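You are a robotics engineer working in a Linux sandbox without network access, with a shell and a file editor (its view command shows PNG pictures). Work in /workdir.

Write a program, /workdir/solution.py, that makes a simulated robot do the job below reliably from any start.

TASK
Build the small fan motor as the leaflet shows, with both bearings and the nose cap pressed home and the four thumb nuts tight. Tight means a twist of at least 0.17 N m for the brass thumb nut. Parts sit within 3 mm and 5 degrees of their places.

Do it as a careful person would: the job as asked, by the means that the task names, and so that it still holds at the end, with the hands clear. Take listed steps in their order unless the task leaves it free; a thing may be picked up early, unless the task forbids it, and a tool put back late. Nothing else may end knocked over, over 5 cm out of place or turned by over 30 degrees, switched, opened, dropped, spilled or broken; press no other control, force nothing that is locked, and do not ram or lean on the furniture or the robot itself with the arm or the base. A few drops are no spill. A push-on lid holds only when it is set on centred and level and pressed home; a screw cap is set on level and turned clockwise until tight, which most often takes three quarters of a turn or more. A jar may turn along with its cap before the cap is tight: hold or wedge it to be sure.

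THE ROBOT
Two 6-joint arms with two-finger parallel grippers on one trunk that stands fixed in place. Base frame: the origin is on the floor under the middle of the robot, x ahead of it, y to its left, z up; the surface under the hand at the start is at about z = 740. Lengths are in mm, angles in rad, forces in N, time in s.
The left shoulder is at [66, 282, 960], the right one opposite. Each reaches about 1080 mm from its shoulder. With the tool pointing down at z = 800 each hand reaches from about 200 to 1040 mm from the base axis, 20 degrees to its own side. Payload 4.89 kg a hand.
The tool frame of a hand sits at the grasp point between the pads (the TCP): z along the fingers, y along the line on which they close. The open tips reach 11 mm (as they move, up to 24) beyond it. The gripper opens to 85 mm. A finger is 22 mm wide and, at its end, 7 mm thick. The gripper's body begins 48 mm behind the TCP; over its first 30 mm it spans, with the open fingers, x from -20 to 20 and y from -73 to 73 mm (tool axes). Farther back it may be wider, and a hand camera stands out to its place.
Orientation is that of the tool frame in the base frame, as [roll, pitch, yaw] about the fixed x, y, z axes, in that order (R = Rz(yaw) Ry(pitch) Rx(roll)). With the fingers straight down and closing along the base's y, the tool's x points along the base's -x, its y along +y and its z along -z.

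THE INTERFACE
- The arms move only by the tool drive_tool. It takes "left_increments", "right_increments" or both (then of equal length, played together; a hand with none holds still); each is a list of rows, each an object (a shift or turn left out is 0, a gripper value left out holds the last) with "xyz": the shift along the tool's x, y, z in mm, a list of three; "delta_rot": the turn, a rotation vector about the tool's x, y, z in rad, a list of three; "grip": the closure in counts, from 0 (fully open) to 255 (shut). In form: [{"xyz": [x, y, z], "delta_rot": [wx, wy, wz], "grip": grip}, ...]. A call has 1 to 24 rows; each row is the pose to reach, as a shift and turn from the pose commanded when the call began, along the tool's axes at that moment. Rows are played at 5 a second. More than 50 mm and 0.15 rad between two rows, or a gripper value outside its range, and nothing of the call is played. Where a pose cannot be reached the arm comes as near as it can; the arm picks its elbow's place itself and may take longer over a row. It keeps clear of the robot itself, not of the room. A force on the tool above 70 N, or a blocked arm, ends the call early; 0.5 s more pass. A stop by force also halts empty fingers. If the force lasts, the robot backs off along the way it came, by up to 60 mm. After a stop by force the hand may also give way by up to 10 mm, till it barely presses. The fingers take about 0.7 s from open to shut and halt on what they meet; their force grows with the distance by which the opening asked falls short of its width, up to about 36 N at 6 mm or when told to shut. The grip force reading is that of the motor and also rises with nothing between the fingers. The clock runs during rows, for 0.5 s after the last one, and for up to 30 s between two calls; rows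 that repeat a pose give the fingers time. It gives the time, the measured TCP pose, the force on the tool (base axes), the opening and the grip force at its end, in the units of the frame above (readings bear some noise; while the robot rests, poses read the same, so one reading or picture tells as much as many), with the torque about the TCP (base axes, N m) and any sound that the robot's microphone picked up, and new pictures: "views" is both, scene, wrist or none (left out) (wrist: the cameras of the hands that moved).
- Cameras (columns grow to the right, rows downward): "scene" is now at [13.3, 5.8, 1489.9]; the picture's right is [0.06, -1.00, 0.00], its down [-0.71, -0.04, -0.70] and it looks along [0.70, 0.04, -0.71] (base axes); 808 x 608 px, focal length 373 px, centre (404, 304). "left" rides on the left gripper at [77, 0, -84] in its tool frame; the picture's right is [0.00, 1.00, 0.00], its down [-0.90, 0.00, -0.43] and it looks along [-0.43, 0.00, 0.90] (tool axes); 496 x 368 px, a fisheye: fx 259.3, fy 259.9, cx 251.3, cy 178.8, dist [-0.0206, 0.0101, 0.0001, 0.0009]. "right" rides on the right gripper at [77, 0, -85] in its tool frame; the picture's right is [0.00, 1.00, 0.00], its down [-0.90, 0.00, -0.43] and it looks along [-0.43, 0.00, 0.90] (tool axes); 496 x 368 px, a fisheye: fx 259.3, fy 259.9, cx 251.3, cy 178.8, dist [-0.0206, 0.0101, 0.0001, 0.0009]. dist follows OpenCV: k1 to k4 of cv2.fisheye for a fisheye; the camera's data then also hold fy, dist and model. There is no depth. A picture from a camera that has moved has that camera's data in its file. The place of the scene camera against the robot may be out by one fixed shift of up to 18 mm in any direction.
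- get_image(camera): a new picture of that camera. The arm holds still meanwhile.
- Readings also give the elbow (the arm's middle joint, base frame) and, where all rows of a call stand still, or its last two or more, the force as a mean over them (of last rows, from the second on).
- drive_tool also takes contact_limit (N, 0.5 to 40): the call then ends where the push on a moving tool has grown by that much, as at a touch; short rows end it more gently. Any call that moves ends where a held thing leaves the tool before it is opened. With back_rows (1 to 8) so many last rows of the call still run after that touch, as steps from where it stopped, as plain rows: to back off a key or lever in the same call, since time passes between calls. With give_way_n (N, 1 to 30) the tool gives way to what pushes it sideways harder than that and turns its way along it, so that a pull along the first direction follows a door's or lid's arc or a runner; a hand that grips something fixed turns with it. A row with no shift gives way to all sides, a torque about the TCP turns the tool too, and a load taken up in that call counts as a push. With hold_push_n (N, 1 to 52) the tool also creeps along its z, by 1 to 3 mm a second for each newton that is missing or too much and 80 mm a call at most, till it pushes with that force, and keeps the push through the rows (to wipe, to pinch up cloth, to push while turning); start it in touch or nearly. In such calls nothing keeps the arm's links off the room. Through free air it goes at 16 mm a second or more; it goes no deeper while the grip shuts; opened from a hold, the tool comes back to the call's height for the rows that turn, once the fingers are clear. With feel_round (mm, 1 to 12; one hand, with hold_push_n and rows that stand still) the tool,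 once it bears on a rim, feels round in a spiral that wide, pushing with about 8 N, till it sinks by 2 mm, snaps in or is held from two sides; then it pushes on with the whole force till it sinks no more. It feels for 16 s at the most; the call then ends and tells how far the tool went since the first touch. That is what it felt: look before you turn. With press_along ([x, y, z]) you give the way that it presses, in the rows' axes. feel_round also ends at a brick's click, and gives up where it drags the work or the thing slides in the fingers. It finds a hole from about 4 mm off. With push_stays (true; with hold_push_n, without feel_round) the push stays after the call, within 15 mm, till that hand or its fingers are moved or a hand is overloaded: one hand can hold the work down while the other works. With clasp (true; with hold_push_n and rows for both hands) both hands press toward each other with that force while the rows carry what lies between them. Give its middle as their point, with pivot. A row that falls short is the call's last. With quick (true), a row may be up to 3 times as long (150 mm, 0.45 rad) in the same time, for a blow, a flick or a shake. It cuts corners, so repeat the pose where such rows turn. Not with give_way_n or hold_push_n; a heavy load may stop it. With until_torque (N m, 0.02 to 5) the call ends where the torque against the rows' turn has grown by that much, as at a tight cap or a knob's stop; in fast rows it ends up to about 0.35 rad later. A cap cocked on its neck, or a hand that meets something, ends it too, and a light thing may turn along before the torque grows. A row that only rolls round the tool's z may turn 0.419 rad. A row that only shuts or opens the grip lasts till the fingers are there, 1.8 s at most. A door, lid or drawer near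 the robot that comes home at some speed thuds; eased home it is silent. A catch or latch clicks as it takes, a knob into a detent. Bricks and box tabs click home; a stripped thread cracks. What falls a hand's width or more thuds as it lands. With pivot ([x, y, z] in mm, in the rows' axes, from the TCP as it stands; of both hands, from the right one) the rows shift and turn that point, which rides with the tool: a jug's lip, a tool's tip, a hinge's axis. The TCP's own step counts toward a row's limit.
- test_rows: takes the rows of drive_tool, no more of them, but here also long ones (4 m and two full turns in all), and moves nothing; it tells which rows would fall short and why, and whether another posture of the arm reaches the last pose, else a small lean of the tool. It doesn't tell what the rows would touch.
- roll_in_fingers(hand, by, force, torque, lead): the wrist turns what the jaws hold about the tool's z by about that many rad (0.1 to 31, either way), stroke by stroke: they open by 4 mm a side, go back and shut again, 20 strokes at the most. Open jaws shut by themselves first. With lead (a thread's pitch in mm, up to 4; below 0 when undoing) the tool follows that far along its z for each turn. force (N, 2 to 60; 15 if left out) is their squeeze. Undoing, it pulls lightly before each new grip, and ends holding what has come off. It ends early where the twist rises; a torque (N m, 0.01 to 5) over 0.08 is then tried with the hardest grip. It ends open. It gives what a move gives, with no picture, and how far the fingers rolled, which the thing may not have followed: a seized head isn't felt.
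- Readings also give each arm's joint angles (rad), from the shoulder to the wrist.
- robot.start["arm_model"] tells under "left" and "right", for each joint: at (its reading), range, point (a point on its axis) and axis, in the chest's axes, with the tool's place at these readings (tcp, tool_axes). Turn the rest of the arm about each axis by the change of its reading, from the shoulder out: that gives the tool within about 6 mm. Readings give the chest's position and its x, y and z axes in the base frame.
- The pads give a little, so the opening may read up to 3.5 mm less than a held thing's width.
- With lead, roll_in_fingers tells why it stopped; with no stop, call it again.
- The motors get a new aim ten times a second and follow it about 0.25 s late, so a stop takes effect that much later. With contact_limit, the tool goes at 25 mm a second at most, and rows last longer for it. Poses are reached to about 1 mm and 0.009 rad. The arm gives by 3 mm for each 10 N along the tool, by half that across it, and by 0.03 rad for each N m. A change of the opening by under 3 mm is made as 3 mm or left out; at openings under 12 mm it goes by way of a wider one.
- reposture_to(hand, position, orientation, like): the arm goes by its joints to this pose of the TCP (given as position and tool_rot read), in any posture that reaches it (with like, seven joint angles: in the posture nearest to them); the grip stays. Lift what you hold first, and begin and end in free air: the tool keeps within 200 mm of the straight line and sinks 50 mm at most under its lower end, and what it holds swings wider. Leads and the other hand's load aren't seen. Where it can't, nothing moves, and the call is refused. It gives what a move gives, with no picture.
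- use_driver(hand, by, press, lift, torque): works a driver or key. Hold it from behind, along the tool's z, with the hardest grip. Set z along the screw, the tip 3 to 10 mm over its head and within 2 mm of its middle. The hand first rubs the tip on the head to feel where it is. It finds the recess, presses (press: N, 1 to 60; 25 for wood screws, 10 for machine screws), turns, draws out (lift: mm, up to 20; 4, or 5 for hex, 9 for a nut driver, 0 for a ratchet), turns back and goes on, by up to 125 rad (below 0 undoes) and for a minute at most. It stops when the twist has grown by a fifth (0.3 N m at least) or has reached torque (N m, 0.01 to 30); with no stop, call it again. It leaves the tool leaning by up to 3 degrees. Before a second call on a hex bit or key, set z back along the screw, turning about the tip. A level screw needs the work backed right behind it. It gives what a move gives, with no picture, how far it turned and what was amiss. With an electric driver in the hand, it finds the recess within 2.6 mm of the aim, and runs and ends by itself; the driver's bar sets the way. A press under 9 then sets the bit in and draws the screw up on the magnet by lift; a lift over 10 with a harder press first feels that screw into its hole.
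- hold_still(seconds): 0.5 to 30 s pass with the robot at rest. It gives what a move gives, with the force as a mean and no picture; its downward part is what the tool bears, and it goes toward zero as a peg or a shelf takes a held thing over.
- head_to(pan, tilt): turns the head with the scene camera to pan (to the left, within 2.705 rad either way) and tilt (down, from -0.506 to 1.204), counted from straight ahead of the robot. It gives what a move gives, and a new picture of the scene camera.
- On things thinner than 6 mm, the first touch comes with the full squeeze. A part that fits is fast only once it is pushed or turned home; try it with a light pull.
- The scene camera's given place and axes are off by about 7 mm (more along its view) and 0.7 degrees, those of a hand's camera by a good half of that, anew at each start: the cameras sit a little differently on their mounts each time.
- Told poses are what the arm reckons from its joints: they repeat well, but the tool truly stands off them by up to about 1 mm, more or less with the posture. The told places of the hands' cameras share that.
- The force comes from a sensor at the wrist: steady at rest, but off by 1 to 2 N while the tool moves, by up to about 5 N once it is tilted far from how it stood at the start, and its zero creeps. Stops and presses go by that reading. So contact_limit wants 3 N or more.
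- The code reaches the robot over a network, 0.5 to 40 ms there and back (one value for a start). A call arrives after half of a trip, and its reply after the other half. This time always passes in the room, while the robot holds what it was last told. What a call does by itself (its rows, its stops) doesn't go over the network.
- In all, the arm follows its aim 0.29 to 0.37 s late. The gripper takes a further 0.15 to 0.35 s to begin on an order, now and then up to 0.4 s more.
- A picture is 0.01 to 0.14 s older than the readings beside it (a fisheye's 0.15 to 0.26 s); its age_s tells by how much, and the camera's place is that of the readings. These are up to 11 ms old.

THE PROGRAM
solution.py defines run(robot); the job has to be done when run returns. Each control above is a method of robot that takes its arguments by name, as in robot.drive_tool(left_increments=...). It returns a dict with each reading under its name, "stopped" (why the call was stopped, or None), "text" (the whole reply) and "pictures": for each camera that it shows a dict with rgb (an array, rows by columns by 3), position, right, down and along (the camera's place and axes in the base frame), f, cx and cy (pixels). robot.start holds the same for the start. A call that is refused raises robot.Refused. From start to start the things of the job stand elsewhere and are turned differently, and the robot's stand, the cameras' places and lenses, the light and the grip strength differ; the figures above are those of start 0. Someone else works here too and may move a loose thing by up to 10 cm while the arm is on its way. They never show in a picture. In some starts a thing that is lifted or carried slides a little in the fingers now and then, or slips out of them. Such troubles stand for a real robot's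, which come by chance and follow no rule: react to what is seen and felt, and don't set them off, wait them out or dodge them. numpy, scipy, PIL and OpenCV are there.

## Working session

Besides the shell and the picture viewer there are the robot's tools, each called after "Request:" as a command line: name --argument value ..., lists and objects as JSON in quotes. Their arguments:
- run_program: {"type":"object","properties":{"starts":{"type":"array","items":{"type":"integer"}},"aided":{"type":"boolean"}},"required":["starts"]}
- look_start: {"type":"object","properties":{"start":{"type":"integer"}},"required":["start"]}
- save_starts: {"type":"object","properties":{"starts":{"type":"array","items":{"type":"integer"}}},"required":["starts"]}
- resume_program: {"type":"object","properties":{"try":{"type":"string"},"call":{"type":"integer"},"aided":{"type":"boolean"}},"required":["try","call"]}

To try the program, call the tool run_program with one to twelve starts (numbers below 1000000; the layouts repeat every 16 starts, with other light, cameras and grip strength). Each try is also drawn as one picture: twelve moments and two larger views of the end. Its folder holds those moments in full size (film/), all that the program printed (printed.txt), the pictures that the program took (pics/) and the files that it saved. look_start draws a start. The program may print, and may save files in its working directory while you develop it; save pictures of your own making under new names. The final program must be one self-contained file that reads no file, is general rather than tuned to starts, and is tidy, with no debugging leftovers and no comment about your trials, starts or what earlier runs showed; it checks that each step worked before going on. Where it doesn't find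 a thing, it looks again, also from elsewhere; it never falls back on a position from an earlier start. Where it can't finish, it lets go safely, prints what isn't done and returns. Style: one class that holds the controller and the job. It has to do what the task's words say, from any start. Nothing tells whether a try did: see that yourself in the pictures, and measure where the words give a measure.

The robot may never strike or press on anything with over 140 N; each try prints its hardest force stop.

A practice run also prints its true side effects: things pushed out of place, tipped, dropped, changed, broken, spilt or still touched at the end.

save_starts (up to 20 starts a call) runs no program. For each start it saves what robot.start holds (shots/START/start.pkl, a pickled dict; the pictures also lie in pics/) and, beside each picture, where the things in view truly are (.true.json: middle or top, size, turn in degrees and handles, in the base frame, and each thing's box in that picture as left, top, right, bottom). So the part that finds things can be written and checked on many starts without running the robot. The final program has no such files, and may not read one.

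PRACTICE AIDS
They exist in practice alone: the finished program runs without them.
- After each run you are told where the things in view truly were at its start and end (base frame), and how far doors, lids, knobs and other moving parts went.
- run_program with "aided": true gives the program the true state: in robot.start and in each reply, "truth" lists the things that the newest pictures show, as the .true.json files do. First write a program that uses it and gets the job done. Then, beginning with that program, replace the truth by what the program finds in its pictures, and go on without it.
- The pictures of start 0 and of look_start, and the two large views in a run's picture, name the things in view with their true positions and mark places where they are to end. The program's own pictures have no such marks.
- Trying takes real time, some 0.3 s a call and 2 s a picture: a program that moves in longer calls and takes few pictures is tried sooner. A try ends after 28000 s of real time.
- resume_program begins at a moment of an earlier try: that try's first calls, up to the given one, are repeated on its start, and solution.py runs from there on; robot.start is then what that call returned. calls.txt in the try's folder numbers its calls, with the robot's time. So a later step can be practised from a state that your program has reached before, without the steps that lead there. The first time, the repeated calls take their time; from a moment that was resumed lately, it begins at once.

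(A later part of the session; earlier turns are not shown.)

```bash
cd /workdir; cat src/e_find.py
```

```text
def tones(rgb):
    """Logarithms of brightness, red over green and green over blue."""
    red, green, blue = np.moveaxis(np.log(rgb + 8), -1, 0)
    return np.stack([green, red - green, green - blue], axis=-1)


def likeness(shades, colour):
    low, high = np.float32(COLOURS[colour])
    beyond = np.maximum(0, np.maximum(low - shades, shades - high)) / np.float32([0.3, 0.04, 0.06])
    return np.exp(-(beyond ** 2).sum(axis=-1))


def greenness(rgb):
    rgb = rgb.astype(np.float32) + 4
    return np.log(rgb[..., 1] / np.maximum(rgb[..., 0], rgb[..., 2]))


def largest_patch(mask):
    """The mask's largest connected piece; small gaps are bridged."""
    _, labels = cv2.connectedComponents(cv2.morphologyEx(mask.astype(np.uint8), cv2.MORPH_CLOSE, np.ones((5, 5))))
    return mask & (labels == np.bincount(labels[mask], minlength=1).argmax())


def oddness(view):
    """How far each pixel's colour is from that of its surroundings."""
    around = cv2.medianBlur(view.rgb.astype(np.uint8), 45).astype(np.float32)
    return np.linalg.norm((tones(view.rgb) - tones(around)) * np.float32([1, 3, 2]), axis=2)


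def gather(views, images, points, slant=0.9):
    """What each view's image shows at the points; NaN where it doesn't see them, or only at a slant."""
    layers = []
    for view, image in zip(views, images):
        pixels = project(view, points)
        layer = sample(image, pixels)
        layer[(sample(view.free, pixels) < 1) | (unit(view.origin - points)[..., 2] < np.cos(slant))] = np.nan
        layers.append(layer)
    return np.array(layers)


def ranked(layers, share):
    """The value that this share of the seeing layers lies under; zero where fewer than two see."""
    count = np.isfinite(layers).sum(axis=0)
    index = np.maximum(np.ceil(share * count).astype(int) - 1, 0)
    return np.where(count > 1, np.take_along_axis(np.sort(layers, axis=0), index[None], 0)[0], 0).astype(np.float32)


def colour_map(views, colour, points, share=0.5, slant=0.9):
    return ranked(gather(views, [likeness(tones(view.rgb) - view.wood, colour) for view in views], points, slant), share)


def grid(centre, half, step, z=0.0):
    x, y = np.meshgrid(*(c + np.arange(-(h // step), h // step + 1) * step for c, h in zip(centre, half)), indexing="ij")
    return np.stack([x, y, np.full_like(x, z, dtype=float)], axis=-1)


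NUDGES = grid((0, 0), (1, 1), 1.0).reshape(-1, 3)


def covers(thing, points, margin=0.0):
    """Which points lie over or under the thing's slab."""
    return (np.abs(to_own(thing, points)[..., :2]) - margin < thing.shape.slab[:2]).all(axis=-1)


def ground(board, points, margin=0.0):
    """The height of the table, the board or its block under the points."""
    on_block = (np.abs(to_own(board, points)[..., :2] - BLOCK_SPOT) - margin < 20).all(axis=-1)
    return np.where(covers(board, points, margin), BOARD_Z + 8 * on_block, TABLE_Z)


def stands(thing):
    return thing.axes[2, 2] > 0.999 or (KINDS[thing.name].two_ended and thing.axes[2, 2] < -0.999)


def low_point(thing):
    """How far the thing reaches below its middle."""
    shape, (x, y, z) = thing.shape, thing.axes[2]
    radius, height = shape.profile.T
    depth = (radius * np.hypot(x, y) + (shape.height / 2 - height) * z).max()
    if shape.slab:
        depth = max(depth, shape.slab[0] * (abs(x) + abs(y)) + (shape.height / 2 - shape.slab[3]) * z)
    return depth


def edge_ways(board, xy, margin):
    """Outward directions of the board's edges that pass within the margin of xy."""
    own = to_own(board, np.r_[xy[:2], 0.0])[:2]
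    beyond = np.abs(own) - board.shape.slab[:2]
    return [board.axes[:, k] * np.sign(own[k]) for k in (0, 1) if abs(beyond[k]) < margin and beyond[1 - k] < margin]


def attitudes(name, board, xy):
    """The ways in which this kind may rest at xy, as axes and whether it leans on the board's edge."""
    part = KINDS[name]
    spins = np.arange(0, np.pi / 2, 0.1) if part.shape.slab else [0.0]
    large = part.turns > 0
    found = [(turn(UP * spin), False) for spin in spins]
    if not large:
        count = 12 if part.two_ended else 24
        found += [(turn(UP * k * np.pi / 12) @ turn([0, np.pi / 2, 0]), False) for k in range(count)]
        found += [] if part.two_ended else [(TOOL_DOWN, False)]
    for way in edge_ways(board, xy, part.shape.reach + 8):
        tilts = [0.2] if large else [0.3, 0.6, 0.9, 2.0] + ([] if part.two_ended else [-1.15, -2.8, -2.4])
        found += [(turn(np.cross(UP, way) * tilt) @ turn(UP * spin), True) for tilt in tilts for spin in spins]
    return found


def nearest_views(views, point, count):
    """The views that show the point from nearest by."""
    showing = [view for view in views if sample(view.free, project(view, point[None]))[0] == 1]
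    return sorted(showing, key=lambda view: np.linalg.norm(view.origin - point))[:count]


def settle(thing, views, board):
    """Refines a pose; a thing that turns out to stand or lie straight is set flat on the ground."""
    fit(thing, views, np.diag([2, 2, 1.5, 0.1, 0.1, 0.1]))
    axis = thing.axes[:, 2]
    standing = np.hypot(*axis[:2]) < (0.08 if thing.shape.slab else 0.2)
    lying = abs(axis[2]) < 0.15 and abs(thing.middle[2] - ground(board, thing.middle) - thing.shape.radius) < 3
    if not (standing or lying):
        return fit(thing, views, np.diag([1, 1, 1, 0.1, 0.1, 0.1]), (2, 2))
    thing.axes = turn(np.cross(axis, unit(axis * ([0, 0, 1] if standing else [1, 1, 0])))) @ thing.axes
    thing.middle[2] = ground(board, thing.middle) + low_point(thing)
    return fit(thing, views, np.diag([2, 2, 0, 0, 0, 0.1]), (2, 2))


def merit_of(thing, views, shifts=np.zeros((1, 3))):
    total, length = support(thing, views, shifts)
    return total / (length + 20)


def match(name, xy, span, views, board):
    """The best pose of this kind within span of xy, with its merit."""
    shape = KINDS[name].shape
    shifts = grid((0, 0), (span, span), 1.25).reshape(-1, 3)
    level = ground(board, np.r_[xy[:2], 0.0])
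    steps = UP * (ground(board, shifts + np.r_[xy[:2], 0.0]) - level)[:, None]
    trials = []
    for axes, leaning in attitudes(name, board, xy):
        thing = place(shape, [xy[0], xy[1], TABLE_Z if leaning else level], axes)
        thing.middle[2] += low_point(thing)
        moves = shifts if leaning else shifts + steps
        merits = merit_of(thing, views, moves)
        thing.middle += moves[merits.argmax()]
        thing.merit = merits.max()
        trials.append(thing)
    trials = sorted(trials, key=lambda thing: -thing.merit)[:2]
    for thing in trials:
        settle(thing, views, board)
        thing.name, thing.merit = name, merit_of(thing, views)[0]
    return max(trials, key=lambda thing: thing.merit)


def colour_fit(thing, views):
    """How well the thing's colour suits its kind, in the two best views, for others may show glare."""
    shape = thing.shape
    rings = [shape.ring(0.72 * shape.radius, z * shape.height)[0] for z in (0.55, 0.7, 0.85)]
    points = to_base(thing, np.vstack(rings))
    shades = np.array([tones(sample(view.rgb, project(view, points))) - view.wood for view in views])
    return np.sort(likeness(np.median(shades, axis=1), KINDS[thing.name].colour))[-2:].mean()


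def fan_axes(fan, views):
    """The fan's axes, turned so that a blade points along their -y."""
    points = np.vstack([fan.shape.ring(radius, 9)[0] for radius in (40, 46, 52)])
    blue = colour_map(views, "blue", to_base(fan, points))
    blade = np.angle((blue * np.exp(5j * np.arctan2(points[:, 1], points[:, 0]))).sum()) / 5
    return fan.axes @ turn(UP * wrap(blade + np.pi / 2 - 0.015, 2 * np.pi / 5))


def identify(names, xy, span, views, board):
    """Whichever of these kinds best explains what lies at xy; colour counts in its merit."""
    things = [match(name, xy, span, views, board) for name in names]
    for thing in things:
        if not KINDS[thing.name].blob:
            thing.merit *= 0.2 + 0.8 * colour_fit(thing, views)
        if thing.name == "fan":
            thing.axes = fan_axes(thing, views)
    return max(things, key=lambda thing: thing.merit)


def cloud(things):
    return np.vstack([np.zeros((0, 3))] + [to_base(thing, thing.shape.bulk.skin) for thing in things])


def detect(views, board, points, allowed, known):
    """The parts that the views show on a 2 mm grid of ground points, where allowed and clear of known things."""
    def vacant(point, radius=0.0):
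        return all(np.linalg.norm((point - thing.middle)[:2]) > 0.85 * (thing.shape.bulk.reach + radius) + 2
                   for thing in known + found)

    def collect(names, heat, floor, cells, span, least):
        best = (heat == maximum_filter(heat, cells)) & (heat > floor) & allowed
        places = [point for point in points[best][np.argsort(-heat[best])] if vacant(point)]
        guesses = []
        for point in places[:8 * len(names) ** 2]:
            near = nearest_views(views, point, 4)
            if len(near) > 1:
                guesses.append(identify(names, point, span, near, board))
        for thing in sorted(guesses, key=lambda thing: -thing.merit):
            perched = not stands(thing) and ground(board, thing.middle, 3) > BOARD_Z
            if thing.merit > least and not perched and vacant(thing.middle, min(thing.shape.radius, 9)):
                found.append(thing)

    found = []
    for name, part in KINDS.items():
        if part.blob:
            heat = colour_map(views, part.colour, points + UP * part.blob[0]) * allowed
            collect([name], cv2.GaussianBlur(heat, (0, 0), part.blob[1] / 2), 0.2, 25, 14, 0.36)
    heat = ranked(gather(views, [oddness(view) for view in views], points + UP * 8), 0.35)
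    heat = cv2.GaussianBlur(heat, (0, 0), 1.8) - cv2.medianBlur(np.uint8(np.clip(100 * heat, 0, 255)), 25) / 100
    collect([name for name, part in KINDS.items() if not part.blob], heat, 0.12, 9, 9, 0.25)
    return found


def green_places(picture):
    """Where the scene camera sees green patches at the base's height, the largest first."""
    green = greenness(cv2.GaussianBlur(picture["rgb"], (0, 0), 1.0)) > 0.05
    _, _, stats, centres = cv2.connectedComponentsWithStats(cv2.morphologyEx(np.uint8(green), cv2.MORPH_CLOSE, np.ones((5, 5))))
    centres = (centres[1:] - [picture["cx"], picture["cy"]])[np.argsort(-stats[1:, cv2.CC_STAT_AREA])] / picture["f"]
    along = centres @ [picture["right"], picture["down"]] + picture["along"]
    places = picture["position"] + along * (BOARD_Z + 10 - picture["position"][2]) / along[:, 2:]
    return [point for point in places if 400 < point[0] < 1100 and abs(point[1]) < 500]


def guess_base(views, near):
    """The base as the square round the largest green patch near a place, or None."""
    points = grid(near[:2], (170, 170), 2.0, BOARD_Z + 10)
    green = largest_patch(ranked(gather(views, [greenness(view.rgb) for view in views], points), 0.6) > 0)
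    if green.sum() < 600:
        return None
    centre, _, angle = cv2.minAreaRect(np.float32(points[green][:, :2]))
    return place(BASE, [*centre, BOARD_Z + 5], turn(UP * wrap(np.radians(angle), np.pi / 2)))


def find_leaflet(views, board):
    """The leaflet that stands behind the board, or None."""
    points = grid(board.middle[:2] + [270, 0], (110, 520), 2.0, TABLE_Z)
    paper = largest_patch(colour_map(views, "grey", points, 0.5, 1.2) > 0.5)
    if paper.sum() < 300:
        return None
    hull = cv2.approxPolyDP(cv2.convexHull(np.float32(points[paper][:, :2])), 5, True)[:, 0]
    runs = np.roll(hull, -1, axis=0) - hull
    foot = runs[:, 1].argmin()
    axes = turn(UP * np.arctan2(runs[foot, 0], -runs[foot, 1])) @ turn([0, -LEAFLET_SLOPE, 0])
    leaflet = place(LEAFLET, np.r_[hull[foot] + runs[foot] / 2, TABLE_Z] + axes[:, 0] * LEAFLET.slab[0], axes)
    fit(leaflet, views, np.diag([10, 0, 0, 0, 0, 0.05]), (12, 6, 3))
    margin = to_base(leaflet, grid((5 - LEAFLET.slab[0], 0), (0, 500), 2.0)[0])
    white = ranked(gather(views, [likeness(tones(view.rgb) - view.wood, "grey") - 0.5 for view in views], margin, 1.3), 0.5)
    leaflet.middle += leaflet.axes[:, 1] * (2 * np.convolve(white, np.ones(int(LEAFLET.slab[1])), "same").argmax() - 500)
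    fit(leaflet, views, np.diag([5, 5, 0, 0, 0.01, 0.02]), (6, 3, 2))
    return leaflet
```

```bash
cd /workdir; cat src/a_head.py src/b_cam.py src/c_shapes.py
```

```text
"""Builds the small fan motor of the leaflet with two arms and their hand cameras."""
import itertools
from collections import Counter
from functools import cached_property
from types import SimpleNamespace

import cv2
import numpy as np
from scipy.linalg import block_diag
from scipy.ndimage import maximum_filter
from scipy.spatial import cKDTree
from scipy.spatial.transform import Rotation

HANDS = ("left", "right")
SIDE = {"left": 1.0, "right": -1.0}
UP = np.array([0.0, 0.0, 1.0])
TOOL_DOWN = np.diag([-1.0, 1.0, -1.0])
CAMERA_IN_TOOL = np.array([77.0, 0.0, -84.5])
TABLE_Z, BOARD_Z = 740.0, 752.0
LEAN_RANGE = (-1.05, 0.52)
QUARTER = np.array([[0.0, 1, 0], [-1, 0, 0], [0, 0, 1]])


def turn(vector):
    return Rotation.from_rotvec(vector).as_matrix()


def rotvec(matrix):
    return Rotation.from_matrix(matrix).as_rotvec()


def unit(v):
    return v / (np.linalg.norm(v, axis=-1, keepdims=True) + 1e-12)


def wrap(angle, period=2 * np.pi):
    return (angle + period / 2) % period - period / 2


def tool_axes(yaw, lean=0.0):
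    """Fingers down, turned by yaw; a positive lean points them away from the camera's side."""
    return turn(UP * yaw) @ turn([0.0, -lean, 0.0]) @ TOOL_DOWN


def yaw_of(axes):
    return np.arctan2(-axes[0, 1], axes[1, 1])


def lean_of(axes, up=UP):
    x, _, z = up @ axes
    return np.arctan2(-x, -z)


def chain(model, joints):
    """Tool position and axes at these joint angles, with each joint's axis and point."""
    axis, point = np.array(model["axis"]), np.array(model["point"])
    turns = turn(axis * (joints - model["at"])[:, None])
    axes, shift = np.eye(3), np.zeros(3)
    for i in range(len(joints)):
        own = point[i] - turns[i] @ point[i]
        axis[i], point[i] = axes @ axis[i], axes @ point[i] + shift
        shift, axes = shift + axes @ own, axes @ turns[i]
    return axes @ model["tcp"] + shift, axes @ np.transpose(model["tool_axes"]), axis, point


def solve_joints(model, position, axes):
    """Joint angles for a tool pose (chest frame) in the starting posture, or None."""
    joints = np.array(model["at"])
    for _ in range(25):
        at, now, axis, point = chain(model, joints)
        error = np.r_[(position - at) / 300, rotvec(axes @ now.T)]
        if np.abs(error).max() < 1e-3:
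            joints[-1] = wrap(joints[-1])
            return joints
        jacobian = np.hstack([np.cross(axis, at - point) / 300, axis]).T
        step = jacobian.T @ np.linalg.solve(jacobian @ jacobian.T + 1e-4 * np.eye(6), error)
        joints = joints + step * min(1.0, 0.6 / np.abs(step).max())
        joints[3] = max(joints[3], 0.1)
    return None


def tip_depth(opening):
    """How far the fingertips reach beyond the TCP."""
    return 24 - 0.92 * (57.15 - np.sqrt(57.15 ** 2 - (opening / 2 - 4.85) ** 2))


def hand_boxes(opening):
    """Low and high corners of boxes that enclose the hand: fingers, palm, then body, camera and wrist."""
    inner, tip = opening / 2, tip_depth(opening)
    finger = np.array([[[-11, inner, tip - 40], [11, inner + 7.5, tip]],
                       [[-9, inner, tip - 40], [9, inner + 15, tip - 15]],
                       [[-14, inner, -50], [14, inner + 32, tip - 38]],
                       [[-20, inner - 3, -50], [20, inner + 15, tip - 38]]])
    other = np.sort(finger * [1, -1, 1], axis=1)
    rest = [[[-20, -73, -80], [20, 73, -48]], [[-40, -40, -160], [40, 40, -78]],
            [[35, -25, -130], [100, 25, -68]], [[-60, -60, -330], [60, 60, -160]]]
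    return np.concatenate([finger, other, rest])


def corners(boxes):
    picks = np.array(list(itertools.product((0, 1), repeat=3)))
    return boxes[:, picks, np.arange(3)]


def make_view(picture, mount=np.zeros(6)):
    """A hand camera's picture with its pose; mount is the camera's error (mm, then 5 mrad units)."""
    left, _, right = np.linalg.svd(np.column_stack([picture[k] for k in ("right", "down", "along")]))
    view = SimpleNamespace(
        told_origin=np.array(picture["position"], float), told_axes=left @ right, dist=picture["dist"],
        focal=np.array([picture["f"], picture["fy"]]), centre=np.array([picture["cx"], picture["cy"]]),
        rgb=cv2.GaussianBlur(picture["rgb"].astype(np.float32), (0, 0), 0.6))
    view.free = np.zeros(view.rgb.shape[:2], np.float32)
    rows, columns = np.indices(view.free.shape)
    view.free[4:-4, 4:-4] = (np.hypot(columns - view.centre[0], rows - view.centre[1]) < 252)[4:-4, 4:-4]
    view.grain = edge_directions(view.rgb)
    remount(view, mount)
    return view


def edge_directions(rgb):
    """Each pixel's edge normal as a doubled angle; its length goes from 0 (plain) to 1 (a clear edge)."""
    tones = np.log(rgb + 25)
    tones = 2 * tones - tones.mean(axis=2, keepdims=True)
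    x, y = (cv2.Sobel(tones, cv2.CV_32F, *order, scale=1 / 8) for order in ((1, 0), (0, 1)))
    tensor = np.stack([(x * x - y * y).mean(axis=2), 2 * (x * y).mean(axis=2), (x * x + y * y).mean(axis=2)], axis=2)
    return tensor[..., :2] / (tensor[..., 2:] + 0.035 ** 2)


def remount(view, mount):
    view.mount = mount
    view.origin = view.told_origin + view.told_axes @ mount[:3]
    view.axes = view.told_axes @ turn(mount[3:] / 200)


def hide(view, points, margin=3):
    """Leaves the hull of these points out of the usable part of the picture."""
    hidden = np.zeros(view.free.shape, np.uint8)
    cv2.fillConvexPoly(hidden, cv2.convexHull(project(view, points).round().astype(np.int32)), 1)
    view.free[cv2.dilate(hidden, np.ones((2 * margin + 1,) * 2)) > 0] = 0


def mask_hand(view, position, axes, opening):
    for box in corners(hand_boxes(opening)[:9]) @ axes.T + position:
        hide(view, (box[:, None, None] + np.linspace(0, 1, 4)[:, None] * (box - box[:, None])[:, :, None]).reshape(-1, 3))


def project(view, points):
    q = (points - view.origin) @ view.axes
    radius = np.hypot(q[..., 0], q[..., 1]) + 1e-9
    angle = np.arctan2(radius, q[..., 2])
    bent = angle * np.polyval([*view.dist[::-1], 1.0], angle * angle)
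    return q[..., :2] * (bent / radius)[..., None] * view.focal + view.centre


def sample(image, pixels):
    """Bilinear look-up at pixels of any shape (..., 2); zero outside the picture."""
    flat = pixels.reshape(-1, 2).astype(np.float32)
    grid = np.pad(flat, ((0, -len(flat) % 512), (0, 0))).reshape(-1, 512, 2)
    values = cv2.remap(image, grid, None, cv2.INTER_LINEAR).reshape(-1, *image.shape[2:])
    return values[:len(flat)].reshape(pixels.shape[:-1] + image.shape[2:])


def rays(view, pixels):
    q = (np.asarray(pixels, float) - view.centre) / view.focal
    bent = np.hypot(q[..., 0], q[..., 1]) + 1e-9
    angle = bent
    for _ in range(4):
        angle = bent / np.polyval([*view.dist[::-1], 1.0], angle * angle)
    return np.concatenate([q * (np.sin(angle) / bent)[..., None], np.cos(angle)[..., None]], -1) @ view.axes.T


def on_level(view, pixels, z):
    along = rays(view, pixels)
    return view.origin + along * ((z - view.origin[2]) / along[..., 2])[..., None]


class Shape:
    """A turned body (a closed profile of radius and height), a chamfered slab and circles drawn on them.

    slab is (half length, half width, chamfer, bottom, top); a mark is (x, y, radius, height, side it faces).
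    bulk is the shape that it takes up, where that is more than what is matched in pictures.
    """

    def __init__(self, profile, slab=None, marks=(), spacing=2.2, crease=0.5, tint=None, bulk=None):
        self.profile = np.array(profile, float)
        self.slab, self.marks, self.spacing, self.crease, self.tint = slab, marks, spacing, crease, tint
        self.bulk = bulk or self
        self.height = max(self.profile[:, 1].max(), slab[4] if slab else 0)
        self.radius = self.profile[:, 0].max()
        self.reach = np.hypot(*slab[:2]) - 0.7 * slab[2] if slab else self.radius
        self.solid = np.zeros((int(4 * self.height) + 3, int(4 * self.radius) + 3), np.uint8)
        cv2.fillPoly(self.solid, [(4 * self.profile + [0, 1]).round().astype(np.int32)], 1)
        self.solid = cv2.erode(self.solid, np.ones((5, 5)))

    def contains(self, points):
        x, y, z = np.moveaxis(points, -1, 0)
        rho = np.hypot(x, y)
        rows, columns = self.solid.shape
        inside = self.solid[np.clip(4 * z + 1, 0, rows - 1).astype(int), np.minimum(4 * rho, columns - 1).astype(int)] > 0
        if self.slab:
            length, width, chamfer, bottom, top = self.slab
            inside |= ((abs(x) < length - 0.5) & (abs(y) < width - 0.5) & (z > bottom + 0.5) & (z < top - 0.5)
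                       & (abs(x) + abs(y) < length + width - chamfer - 0.7) & (rho > self.profile[:, 0].min()))
        return inside

    @cached_property
    def skin(self):
        """Points all over the surface."""
        pitch = max(3.0, 0.6 * self.spacing)
        pieces = []
        for start, end in zip(self.profile, np.roll(self.profile, -1, axis=0)):
            for radius, z in np.linspace(start, end, int(np.linalg.norm(end - start) / pitch) + 2)[:-1]:
                angle = np.linspace(0, 2 * np.pi, int(2 * np.pi * radius / pitch) + 2)[1:]
                pieces.append(np.column_stack([radius * np.cos(angle), radius * np.sin(angle), 0 * angle + z]))
        if self.slab:
            length, width, chamfer, bottom, top = self.slab
            spans = (-length, length), (-width, width), (bottom, top)
            box = np.stack(np.meshgrid(*(np.linspace(a, b, int((b - a) / pitch) + 2) for a, b in spans)), -1).reshape(-1, 3)
            pieces.append(box[(abs(box[:, :2]).sum(axis=1) <= length + width - chamfer) & ~self.contains(box)])
        return np.vstack(pieces)

    def ring(self, radius, z, phase=0.0, x=0.0, y=0.0):
        count = int(np.clip(2 * np.pi * radius / self.spacing, 10, 48))
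        angle = phase + (np.arange(count) + 0.5) * 2 * np.pi / count
        out = np.stack([np.cos(angle), np.sin(angle), np.zeros(count)], axis=1)
        return radius * out + [x, y, z], out @ QUARTER * (2 * np.pi * radius / count), out

    def line(self, start, end, weight):
        count = int(np.clip(np.linalg.norm(end - start) / self.spacing, 1, 28))
        step = (end - start) / count
        return start + (np.arange(count)[:, None] + 0.5) * step, np.tile(step, (count, 1)), np.full(count, weight)

    def turned_edges(self, eye):
        distance, phase = np.hypot(*eye[:2]) + 1e-6, np.arctan2(eye[1], eye[0])
        runs = np.roll(self.profile, -1, axis=0) - self.profile
        normals = unit(runs[:, ::-1] * [1, -1])
        for i, (radius, z) in enumerate(self.profile):
            if radius == 0:
                continue
            points, steps, out = self.ring(radius, z, phase)
            facing = [n[0] * (out @ eye - radius) + n[1] * (eye[2] - z) > 0 for n in (normals[i - 1], normals[i])]
            crease = self.crease * (normals[i - 1] @ normals[i] < 0.5)
            rim = 1.0 if normals[i - 1] @ runs[i] < 0 else 0.0
            yield points, steps, np.where(facing[0] != facing[1], rim, facing[0] * crease)
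            if normals[i, 0] > 0.1:
                cosine = (radius - normals[i, 1] / normals[i, 0] * (eye[2] - z)) / distance
                for angle in phase + np.arccos(cosine) * np.array([-1, 1]) if abs(cosine) < 1 else ():
                    spoke = np.array([[np.cos(angle), np.sin(angle), 0], UP])
                    yield self.line(self.profile[i] @ spoke, (self.profile[i] + runs[i]) @ spoke, 1.0)

    def slab_edges(self, eye):
        length, width, chamfer, bottom, top = self.slab
        corner = np.array([[length, width - chamfer, 0], [length - chamfer, width, 0]])
        around = np.vstack([corner, corner[::-1] * [-1, 1, 1], -corner, corner[::-1] * [1, -1, 1]])
        for start, end in zip(around, np.roll(around, -1, axis=0)):
            side = (eye - start) @ ((start - end) @ QUARTER) > 0
            for z, face in ((top, eye[2] > top), (bottom, eye[2] < bottom)):
                yield self.line(start + UP * z, end + UP * z, 1.0 if side != face else self.crease * side)

    def outline(self, eye):
        """Points, steps along the edge and weights of the edges seen from eye, in the shape's own frame."""
        pieces = [*self.turned_edges(eye), *(self.slab_edges(eye) if self.slab else ())]
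        for x, y, radius, z, side in self.marks:
            points, steps, _ = self.ring(radius, z, 0.0, x, y)
            pieces.append((points, steps, np.full(len(points), float(side * (eye[2] - z) > 0))))
        points, steps, weights = (np.concatenate(column) for column in zip(*pieces))
        points, steps, weights = points[weights > 0], steps[weights > 0], weights[weights > 0]
        depths = np.geomspace(1.0, max(self.height, 2 * self.radius), 14)[:, None, None]
        seen = ~self.contains(points + depths * unit(eye - points)).any(axis=0)
        return points[seen], steps[seen], weights[seen]


def place(shape, middle, axes=np.eye(3)):
    """A shape at a pose; axes[:, 2] runs from its foot to its top."""
    return SimpleNamespace(shape=shape, middle=np.array(middle, float), axes=axes)


def to_base(thing, points):
    return thing.middle + (points - UP * thing.shape.height / 2) @ thing.axes.T


def to_own(thing, points):
    return (points - thing.middle) @ thing.axes + UP * thing.shape.height / 2


def seen_edges(thing, view):
    """The thing's outline in a view: points, pixels, normals to the right of its way, and weights."""
    points, steps, weights = thing.shape.outline(to_own(thing, view.origin))
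    points = to_base(thing, points)
    pixels = project(view, points)
    along = project(view, points + steps @ thing.axes.T / 10) - pixels
    weights = weights * np.minimum(10 * np.linalg.norm(along, axis=1) / 2, 1) * sample(view.free, pixels)
    return points, pixels, unit(along[:, ::-1] * [-1, 1]), weights


def find_edges(view, pixels, normals, reach, tint=None):
    """The nearest strong edge along each normal, as an offset in pixels and a weight."""
    steps = np.arange(-reach - 1, reach + 1.01, 0.5)
    places = pixels[:, None] + steps[:, None] * normals[:, None]
    colours = sample(view.rgb, places)
    slope = (colours[:, 2:] - colours[:, :-2]) / (colours.mean(axis=(1, 2)) + 25)[:, None, None]
    if tint is None:
        slope = np.hypot(slope.mean(axis=2), 2 * slope.std(axis=2))
    else:
        slope = np.abs(slope @ tint)
    steps, rows = steps[1:-1], np.arange(len(pixels))
    peak = (slope[:, 1:-1] >= slope[:, 2:]) & (slope[:, 1:-1] >= slope[:, :-2])
    merit = peak * slope[:, 1:-1] * np.exp(-0.7 * (steps[1:-1] / reach) ** 2)
    best = merit.argmax(axis=1) + 1
    before, top, after = (slope[rows, best + k] for k in (-1, 0, 1))
    offset = steps[best] + 0.25 * np.clip((after - before) / (2 * top - before - after + 1e-6), -1, 1)
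    weight = np.clip(top / 0.08, 0, 1) * (merit.max(axis=1) > 0) * sample(view.free, places).min(axis=1)
    return offset, weight


def pixel_rates(view, points, pixels):
    """How the pixels move for each millimetre that the points move: (3, points, 2)."""
    return (project(view, points + 0.01 * np.eye(3)[:, None]) - pixels) / 0.01


def fit(thing, views, slack, reaches=(3, 2, 2), mount_slack=0.0):
    """Moves the thing until its outline lies on the pictures' edges; returns the share of it that does.

    slack is a 6 x n matrix of the shifts and turns that it may make. With mount_slack the views'
    common camera mount is fitted as well.
    """
    slack = block_diag(slack, mount_slack * np.eye(6))
    gone, share = np.zeros(slack.shape[1]), 0.0
    for reach in reaches:
        rows, misses, weights, wanted = [], [], [], 0.0
        for view in views:
            points, pixels, normals, seen = seen_edges(thing, view)
            if seen.sum() < 3:
                continue
            offset, weight = find_edges(view, pixels, normals, reach, thing.shape.tint)
            rate = (pixel_rates(view, points, pixels) * normals).sum(axis=2).T
            rows.append(np.hstack([rate, np.cross(points - thing.middle, rate), -rate @ view.axes,
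                                   np.cross(rate, points - view.origin) @ view.axes / 200]) @ slack)
            misses.append(offset)
            weights.append(weight * seen)
            wanted += seen.sum()
        if not rows:
            return 0.0
        rows, misses, weights = np.vstack(rows), np.concatenate(misses), np.concatenate(weights)
        step = np.zeros(len(gone))
        for scale in reach / np.array([1, 2, 3, 3, 3]):
            trust = weights / (1 + ((misses - rows @ step) / scale) ** 2)
            step = np.linalg.solve(rows.T @ (rows * trust[:, None]) + np.eye(len(step)), rows.T @ (misses * trust) - gone)
        gone, change = gone + step, slack @ step
        thing.middle, thing.axes = thing.middle + change[:3], turn(change[3:6]) @ thing.axes
        for view in views if mount_slack else ():
            remount(view, view.mount + change[6:])
        share = (weights * (np.abs(misses - rows @ step) < 0.8)).sum() / wanted
    return share


def support(thing, views, shifts=np.zeros((1, 3))):
    """For each shift of the thing, how well the pictures' edges run along its outline, and that outline's length."""
    total, length = np.zeros(len(shifts)), 0.0
    for view in views:
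        points, pixels, normals, weights = seen_edges(thing, view)
        if weights.sum() < 3:
            continue
        x, y = normals.T
        grain = sample(view.grain, pixels + np.tensordot(shifts, pixel_rates(view, points, pixels), 1))
        total += grain.reshape(len(shifts), -1) @ (np.stack([x * x - y * y, 2 * x * y], axis=1) * weights[:, None]).ravel()
        length += weights.sum()
    return total, length
```

```bash
cd /workdir; cat dev/harness.py dev/runs.py dev/ed.py f.sh build.py; cat dev/mock.py; cat dev/u3.py dev/u7.py dev/t15.py; ls runs; ls runs/013_start35; df -h . | tail -1
```

```text
import re, pickle, time, traceback, io
np.set_printoptions(suppress=True, linewidth=250, precision=2)
_NAMES = {'short spacer': 'short spacer', 'long spacer': 'long spacer', 'shaft collar': 'collar', 'sealed bearing': 'bearing', 'brass thumb nut': 'nut',
          'wound stator': 'stator', 'motor front plate': 'plate', 'cage rotor': 'rotor', 'blue fan': 'fan'}
_log = open('log.txt', 'w'); _views = open('views.pkl', 'wb'); _n = dict(calls=0, views=0, t0=time.time())
def _fmt(a):
    if isinstance(a, (float, np.floating)): return '%.2f' % a
    if isinstance(a, (tuple, list)): return '(' + ' '.join(map(_fmt, a)) + ')'
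    if isinstance(a, SimpleNamespace): return ' '.join(f'{k}={_fmt(v)}' for k, v in vars(a).items())
    return str(a).replace('\n', '|')
def _say(self, *a):
    print(f"c{_n['calls']} v{_n['views']} t{self.state['time_s']:.0f} r{time.time() - _n['t0']:.0f}", *map(_fmt, a), file=_log, flush=True)
def _tell(self, tag, thing, *a):
    near = [t for t in self.state.get('truth', []) if _NAMES.get(t['name'], t['name']).endswith(thing.name) and np.linalg.norm(t['centre'] - thing.middle) < 40]
    t = min(near, key=lambda t: np.linalg.norm(t['centre'] - thing.middle)) if near else None
    _say(self, tag, thing.name, thing.middle.round(1), 'tilt %.0f' % np.degrees(np.arccos(np.clip(thing.axes[2, 2], -1, 1))), 'm', getattr(thing, 'merit', 0.0),
         f"[true {(t['centre'] - thing.middle).round(1)} t{t['tilt']}]" if t else '', *a)
    pickle.dump(dict(tag=tag, n=_n['views'], name=thing.name, middle=thing.middle.copy(), axes=thing.axes.copy(), true=t, hold=self.hold and vars(self.hold),
                     base={h: (b.middle, b.axes) for h, b in self.base.items()}, board=self.board and (self.board.middle, self.board.axes),
                     wood=self.wood, built=len(self.built)), _views); _views.flush()
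def _keep(self, view, hand):
    _n['views'] += 1
    pic = dict(self.state['pictures'][hand]); pic['rgb'] = cv2.imencode('.png', pic['rgb'])[1]
    pickle.dump(dict(tag='view', n=_n['views'], pic=pic, hand=hand, mount=self.mount[hand], pose=self.pose(hand), opening=self.state[hand + '_opening'],
                     truth=self.state.get('truth')), _views); _views.flush()
MotorBuilder.say, MotorBuilder.tell, MotorBuilder.keep = _say, _tell, _keep
class _Counted:
    def __init__(self, robot): self._r = robot
    def __getattr__(self, k):
        v = getattr(self._r, k)
        if k in ('start', 'Refused') or not callable(v): return v
        def f(**kw):
            r = v(**kw); _n['calls'] += 1
            for key in r:
                if key == 'heard' and r[key]: print('   SOUND', _n['calls'], r[key], file=_log, flush=True)
            if _n['calls'] == 3: print('KEYS', list(r), file=_log)
            return r
        return f
_run = run
def run(robot):
    try: _run(_Counted(robot))
    except Exception: print(traceback.format_exc()[-700:]); traceback.print_exc(file=_log); _log.flush()
    print('real %.0f s cpu %.0f s' % (time.time() - _n['t0'], time.process_time()))
from data import *
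from t2 import draw
def records(run):
    out=[]
    with open(f'/workdir/runs/{run}/views.pkl','rb') as f:
        try:
            while True: out.append(pickle.load(f))
        except (EOFError,pickle.UnpicklingError): pass
    return out
class Run:
    def __init__(s,run):
        s.name=run; s.R=records(run); s.V={r['n']:r for r in s.R if r['tag']=='view'}; s.T=[r for r in s.R if r['tag']!='view']
        s.wood=s.T[0]['wood'] if s.T else {}
        s.board=place(BOARD,*s.T[0]['board']) if s.T else None
    def view(s,n):
        r=s.V[n]; pic=dict(r['pic']); pic['rgb']=cv2.imdecode(pic['rgb'],1)
        v=make_view(pic,r['mount']); mask_hand(v,*r['pose'],r['opening']); v.wood=s.wood.get(r['hand']); v.hand=r['hand']; v.pose=r['pose']; v.n=n; v.opening=r['opening']; v.truth=r['truth']
        return v
    def views(s,a,b): return [s.view(n) for n in range(a,b+1)]
    def base(s,t=None,hand='left'): return place(BASE,*(t or s.T[0])['base'][hand])
    def thing(s,t):
        th=place(KINDS[t['name']].shape,t['middle'],t['axes'].copy()); th.name=t['name']; return th
def crop(v,p,h=40,sz=220):
    c=project(v,np.array(p,float)); k=sz/(2*h)
    A=np.array([[k,0,sz/2-k*c[0]],[0,k,sz/2-k*c[1]]]); return cv2.warpAffine((v.rgb[...,::-1]*1.2).clip(0,255).astype(np.uint8),A,(sz,sz),flags=cv2.INTER_CUBIC)
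def sub(f,a,b):
    f='/workdir/src/'+f; s=open(f).read(); assert s.count(a)==1,(f,s.count(a),a); open(f,'w').write(s.replace(a,b))
def between(f,a,b,new):
    f='/workdir/src/'+f; s=open(f).read(); assert s.count(a)==1,(f,s.count(a),a); i=s.index(a); j=s.index(b,i+len(a)) if b else len(s); open(f,'w').write(s[:i]+new+s[j:])
#!/bin/bash
sed -E 's/axes=.*width/width/; s/; the commanded[^[]*//; s/ r[0-9]+ / /; s/stopped in //; s/the force on the tool changed by as much as was asked/touch/; s/the twist at the wrist rose to the torque asked for/TORQUE/; s/ tilt 0 m 0.00//' | cut -c1-${1:-150}
import glob,sys
text=''.join(open(f).read() for f in sorted(glob.glob('/workdir/src/[a-z]_*.py')))
if 'final' in sys.argv:
    text=''.join(l for l in text.splitlines(True) if '#DBG' not in l)
else:
    text+=open('/workdir/dev/harness.py').read()
    for f in sys.argv[1:]: text+=open(f).read()
open('/workdir/solution.py','w').write(text); compile(text,'solution.py','exec'); print(len(text.splitlines()),'lines')
"""Control-flow smoke test: kinematic robot, stubbed vision, random troubles."""
import sys,os,copy,pickle,re
import numpy as np
src=open('/workdir/solution.py').read()
os.chdir('/tmp'); exec(compile(src,'solution.py','exec'))
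sys.path.insert(0,'/workdir/dev')
from model1 import MODEL
D={**pickle.load(open('/workdir/dev/D0.pkl','rb')),**pickle.load(open('/workdir/dev/D1.pkl','rb'))}
s=int(sys.argv[1]); P=float(sys.argv[2]); rng=np.random.default_rng(s+int(sys.argv[3]) if len(sys.argv)>3 else s); d=D[s]
PIC=pickle.load(open('/workdir/runs/012_start6/views.pkl','rb'))['pic']; PIC['rgb']=cv2.imdecode(PIC['rgb'],1)
def mk(n,m,a,me=0.7):
    t=place(KINDS[n].shape,m,a); t.name=n; t.merit=me; return t
WORLD=[mk(*t) for t in d['T'] if t[3]>0.37]
class Refused(Exception): pass
class Robot:
    Refused=Refused
    def __init__(r):
        r.pose={h:[np.array([640,SIDE[h]*280,1020.]),tool_axes(0)] for h in HANDS}; r.open={h:85. for h in HANDS}; r.t=0; r.held=None; r.rolled=0
        r.start=dict(r.read(None),arm_model=MODEL)
    def read(r,stopped):
        o={'chest position':[.1,.1,959.9],'chest axes':np.eye(3).tolist(),'time_s':r.t,'stopped':stopped,'text':'','pictures':{'scene':None}}
        for h in HANDS:
            p,a=r.pose[h]
            o.update({h+'_position':p.tolist(),h+'_tool_rot':Rotation.from_matrix(a).as_euler('xyz').tolist(),h+'_joint angles':[0]*6+[SIDE[h]*yaw_of(a)],h+'_opening':r.open[h],h+'_ft_force':[0,0,0],h+'_finger_force':0})
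            o['pictures'][h]=dict(PIC,position=(p+a@CAMERA_IN_TOOL).tolist(),right=(a@[0,1,0]).tolist(),down=(a@[-.9,0,-.43]).tolist(),along=(a@[-.43,0,.9]).tolist())
        return o
    def get_image(r,camera): return {'pictures':r.read(None)['pictures']}
    def hold_still(r,seconds): return r.read(None)
    def drive_tool(r,views=None,contact_limit=None,**kw):
        stopped=None
        for h in HANDS:
            rows=kw.get(h+'_increments')
            if not rows: continue
            assert 1<=len(rows)<=24
            p0,a0=r.pose[h]; lp,la=p0,a0
            for row in rows:
                p=p0+a0@row['xyz']; a=a0@turn(row['delta_rot'])
                assert np.linalg.norm(p-lp)<=50 and np.linalg.norm(rotvec(a@la.T))<=0.15,(p-lp,rotvec(a@la.T))
                lp,la=p,a; r.pose[h]=[p,a]; r.t+=0.2
                if B.joints(h,p,a) is None and solve_joints(MODEL[h],p-[0,0,960],a) is None: print('UNREACHABLE',p,yaw_of(a),lean_of(a))
                if 'grip' in row:
                    assert 0<=row['grip']<=255
                    o=85-row['grip']/3
                    if r.held and o>r.held[1]:
                        t=carried(r.held[2],p,a); t.merit=.7; r.held=None
                        if np.abs(t.middle[:2]-d['b']).max()>60:
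                            if abs(t.axes[2,2])>0.9: t.axes=turn(np.cross(t.axes[:,2],UP*np.sign(t.axes[2,2])))@t.axes
                            WORLD.append(t)
                    if o==0 and not r.held:
                        for t in WORLD:
                            if np.linalg.norm((t.middle-p)[:2])<45 and abs(((t.middle-p)@a)[1])<2:
                                H=hold_on(t,p,a); r.held=(h,H.width,H); WORLD[:]=[u for u in WORLD if u is not t]; break
                    r.open[h]=r.held[1] if r.held and r.held[0]==h else o
                if r.held and not contact_limit and rng.random()<P/60 and np.abs(p[:2]-d['b']).max()>90 and r.held[2].name!='rotor':
                    t=mk(r.held[2].name,[p[0],p[1],0],np.eye(3)); t.middle[2]=752+low_point(t); WORLD.append(t); r.held=None; r.open[h]=0
                    return r.read('the held thing left the tool')
                if contact_limit:
                    if r.held and carried(r.held[2],p,a).middle[2]-low_point(carried(r.held[2],p,a))<752 or rng.random()<P/25: stopped='touch'
                    if not r.held and r.open[h]<15 and B.built and p[2]-tip_depth(r.open[h])<B.built[-1].home+KINDS[B.built[-1].name].shape.height+1: stopped='touch'
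                    if stopped: break
        return r.read(stopped)
    def roll_in_fingers(r,**kw):
        r.rolled+=1; return dict(r.read('the twist at the wrist rose to the torque asked for' if r.rolled%3==0 else None),**{'fingers rolled':13.,'strokes':5})
green_places=lambda pic:[np.r_[d['b'],762]]
guess_base=lambda views,near:place(BASE,[*d['b'],757])
def fit(thing,views,*a):
    if thing.shape is BOARD: thing.middle,thing.axes=d['board']
    return 0.9 if rng.random()>P/4 or thing.shape is not BASE else 0.35
find_leaflet=lambda v,b:place(LEAFLET,*d['lf'])
def detect(views,board,points,allowed,known):
    lo,hi=points.reshape(-1,3).min(0),points.reshape(-1,3).max(0)
    return [mk(t.name,t.middle,t.axes,t.merit) for t in WORLD if (t.middle[:2]>lo[:2]).all() and (t.middle[:2]<hi[:2]).all() and all(np.linalg.norm(k.middle-t.middle)>8 for k in known)]
def merit_of(thing,views,shifts=np.zeros((1,3))):
    there=any(np.linalg.norm(t.middle-thing.middle)<12 for t in WORLD) or (np.abs(thing.middle[:2]-d['b']).max()<40 and rng.random()>P/2)
    return np.full(len(shifts),0.7*there)
def identify(names,xy,span,views,board):
    t=min(WORLD,key=lambda t:np.linalg.norm((t.middle-xy)[:2]))
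    return mk(t.name,t.middle,t.axes,0.7) if np.linalg.norm((t.middle-xy)[:2])<14 else mk(names[0],xy,np.eye(3),0.1)
def seen_hold(hold,p,a,view):
    H=R.held[2]
    if rng.random()<P/3: H.middle=H.middle+[rng.normal()*2,0,3*rng.random()]; H.axes=turn([0,rng.normal()*.1,0])@H.axes
    t=carried(H,p,a); t.merit=.5; return t
B=None; R=Robot(); B=MotorBuilder(R); B.keep=lambda *a:None
B.work(); print('t',R.t)
# survey regression on the old dataset and on recorded runs
from runs import *
from t3 import board_of
from t4 import setwood
NEED={n:sum(s.name==n for s in STEPS) for n in KINDS}
def report(tag,T,t0):
    s=''
    for n in KINDS:
        m=sorted([round(float(t.merit),2) for t in T if t.name==n],reverse=True)
        s+=f" {n[:5]}:{min(m[:NEED[n]]) if len(m)>=NEED[n] else 'MISSING'}"+(f"|{m[NEED[n]]}x{len(m)-NEED[n]}" if len(m)>NEED[n] else '')
    print(tag,round(time.time()-t0),s,flush=True)
def job(s):
    t0=time.time()
    if isinstance(s,int):
        d=load(s); V=views_of(s,d,'survey'); b=M[str(s),'left'][:2]; board,q=board_of(s,V); setwood(V,board); base=place(BASE,[*b,757])
    else:
        r=Run(s); V=r.views(15,38); board=r.board; base=r.base()
    lf=find_leaflet(V,board)
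    P=grid(board.middle+[25,0,0],(230,530),2.); P[...,2]=ground(board,P)
    own=to_own(lf,P); ok=~covers(base,P,4)&(to_own(board,P)[...,0]>-200)&((own[...,2]>4)|(abs(own[...,1])>215))
    T=detect(V,board,P,ok,[]); report(s,T,t0)
    pickle.dump([(t.name,t.middle,t.axes,t.merit) for t in T],open(f'/tmp/det_{s}.pkl','wb'))
if __name__=='__main__':
    for s in sys.argv[1:]: job(int(s) if s.isdigit() else s)
from runs import *
rng=np.random.default_rng(0); res={}
for run in sys.argv[1:]:
    r=Run(run)
    for t in r.T:
        if t['tag']=='carried':
            v=r.view(t['n']); p,ax=v.pose; hold=SimpleNamespace(**t['hold']); true=carried(hold,p,ax)
            for k in range(3):
                h=SimpleNamespace(**t['hold'])
                if k:
                    h.middle=h.middle+[rng.normal()*2.5,0,rng.normal()*3]; h.axes=turn([0,rng.normal()*0.15,0])@h.axes
                th=seen_hold(h,p,ax,v)
                foot=(to_base(th,np.zeros(3))-to_base(true,np.zeros(3)))@ax
                res.setdefault((t['name'],k>0),[]).append([foot[0],foot[2],rotvec(th.axes@true.axes.T)@ax[:,1],th.merit])
for k,e in sorted(res.items()):
    e=np.array(e); print(k,len(e),'rms',np.sqrt((e[:,:3]**2).mean(0)),'max',abs(e[:,:3]).max(0),'merit',e[:,3].min().round(2))
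from data import *
from model1 import MODEL
D={**pickle.load(open('D0.pkl','rb')),**pickle.load(open('D1.pkl','rb'))}
def builder(s):
    st={'arm_model':MODEL,'chest position':[.1,.1,959.9],'chest axes':np.eye(3).tolist()}
    for h in HANDS: st.update({h+'_position':[500,SIDE[h]*470,990],h+'_tool_rot':[np.pi,0,np.pi],h+'_joint angles':[0]*7})
    B=MotorBuilder(SimpleNamespace(start=st)); d=D[s]
    B.base={h:place(BASE,[*d['b'],757]) for h in HANDS}; B.board=place(BOARD,*d['board']); B.leaflet=place(LEAFLET,*d['lf'])
    B.fixed=[place(sh,to_base(B.board,np.array([*sp,12+sh.height/2])),B.board.axes) for sh,*sp in FIXTURES]
    for n,m,a,me in d['T']:
        t=place(KINDS[n].shape,m,a); t.name=n; t.merit=me; B.loose.append(t)
    return B
if __name__=='__main__':
  for s in STARTS[int(sys.argv[1])::2]:
    B=builder(s); t0=time.time(); txt=f'== {s} {D[s]["b"].round()} '; F=''
    for st in STEPS:
        f=B.fitters(st); F+=''.join(h[0] for h in f)+' '
        c=[t for t in B.loose if t.name==st.name]
        if not c: txt+=f'\n  NO {st.name}'; B.built.append(st); continue
        t=max(c,key=lambda t:t.merit); g=B.plan_grip(t,HANDS,f)
        if g is None: txt+=f'\n  NOGRIP {st.name} {t.middle.round()} tilt {np.degrees(tilt_of(t)):.0f}'
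        elif (not g.direct and not stands(t)) or g.info[0]<6 or abs(lean_of(g.axes))>.1:
            h=hold_on(t,g.position,g.axes)
            txt+=f'\n  {st.name} {t.middle.round()} tilt {np.degrees(tilt_of(t)):.0f} {g.hand} d={g.direct} yaw {yaw_of(g.axes):.2f} lean {lean_of(g.axes):.2f}->{resting_lean(h)[0]:.2f} {resting_lean(h)[1]} tip {resting_lean(h)[2]:.2f} roll {g.axes[2,1]:.2f} w{g.opening:.0f} {np.array(g.info)}'
        elif not g.direct: F=F[:-1]+'* '
        B.forget(t); B.built.append(st)
    print(txt,'\n ',F,round(time.time()-t0),'s',flush=True)
002_start3
003_start3
004_start0
004_start3
004_start5
004_start7
005_start16
005_start19
005_start21
005_start23
005_start24
005_start25
005_start26
005_start27
005_start28
005_start29
005_start30
005_start31
006_start1
007_start1
008_start1
009_start1
010_start1
011_start1
012_start14
012_start2
012_start6
013_start32
013_start33
013_start35
013_start37
013_start39
013_start40
013_start41
013_start42
013_start43
013_start44
013_start45
013_start47
calls.txt
film
film.png
log.txt
pics
printed.txt
solution.py
views.pkl
/dev/vda        252G  4.3G   77G   6% /
```

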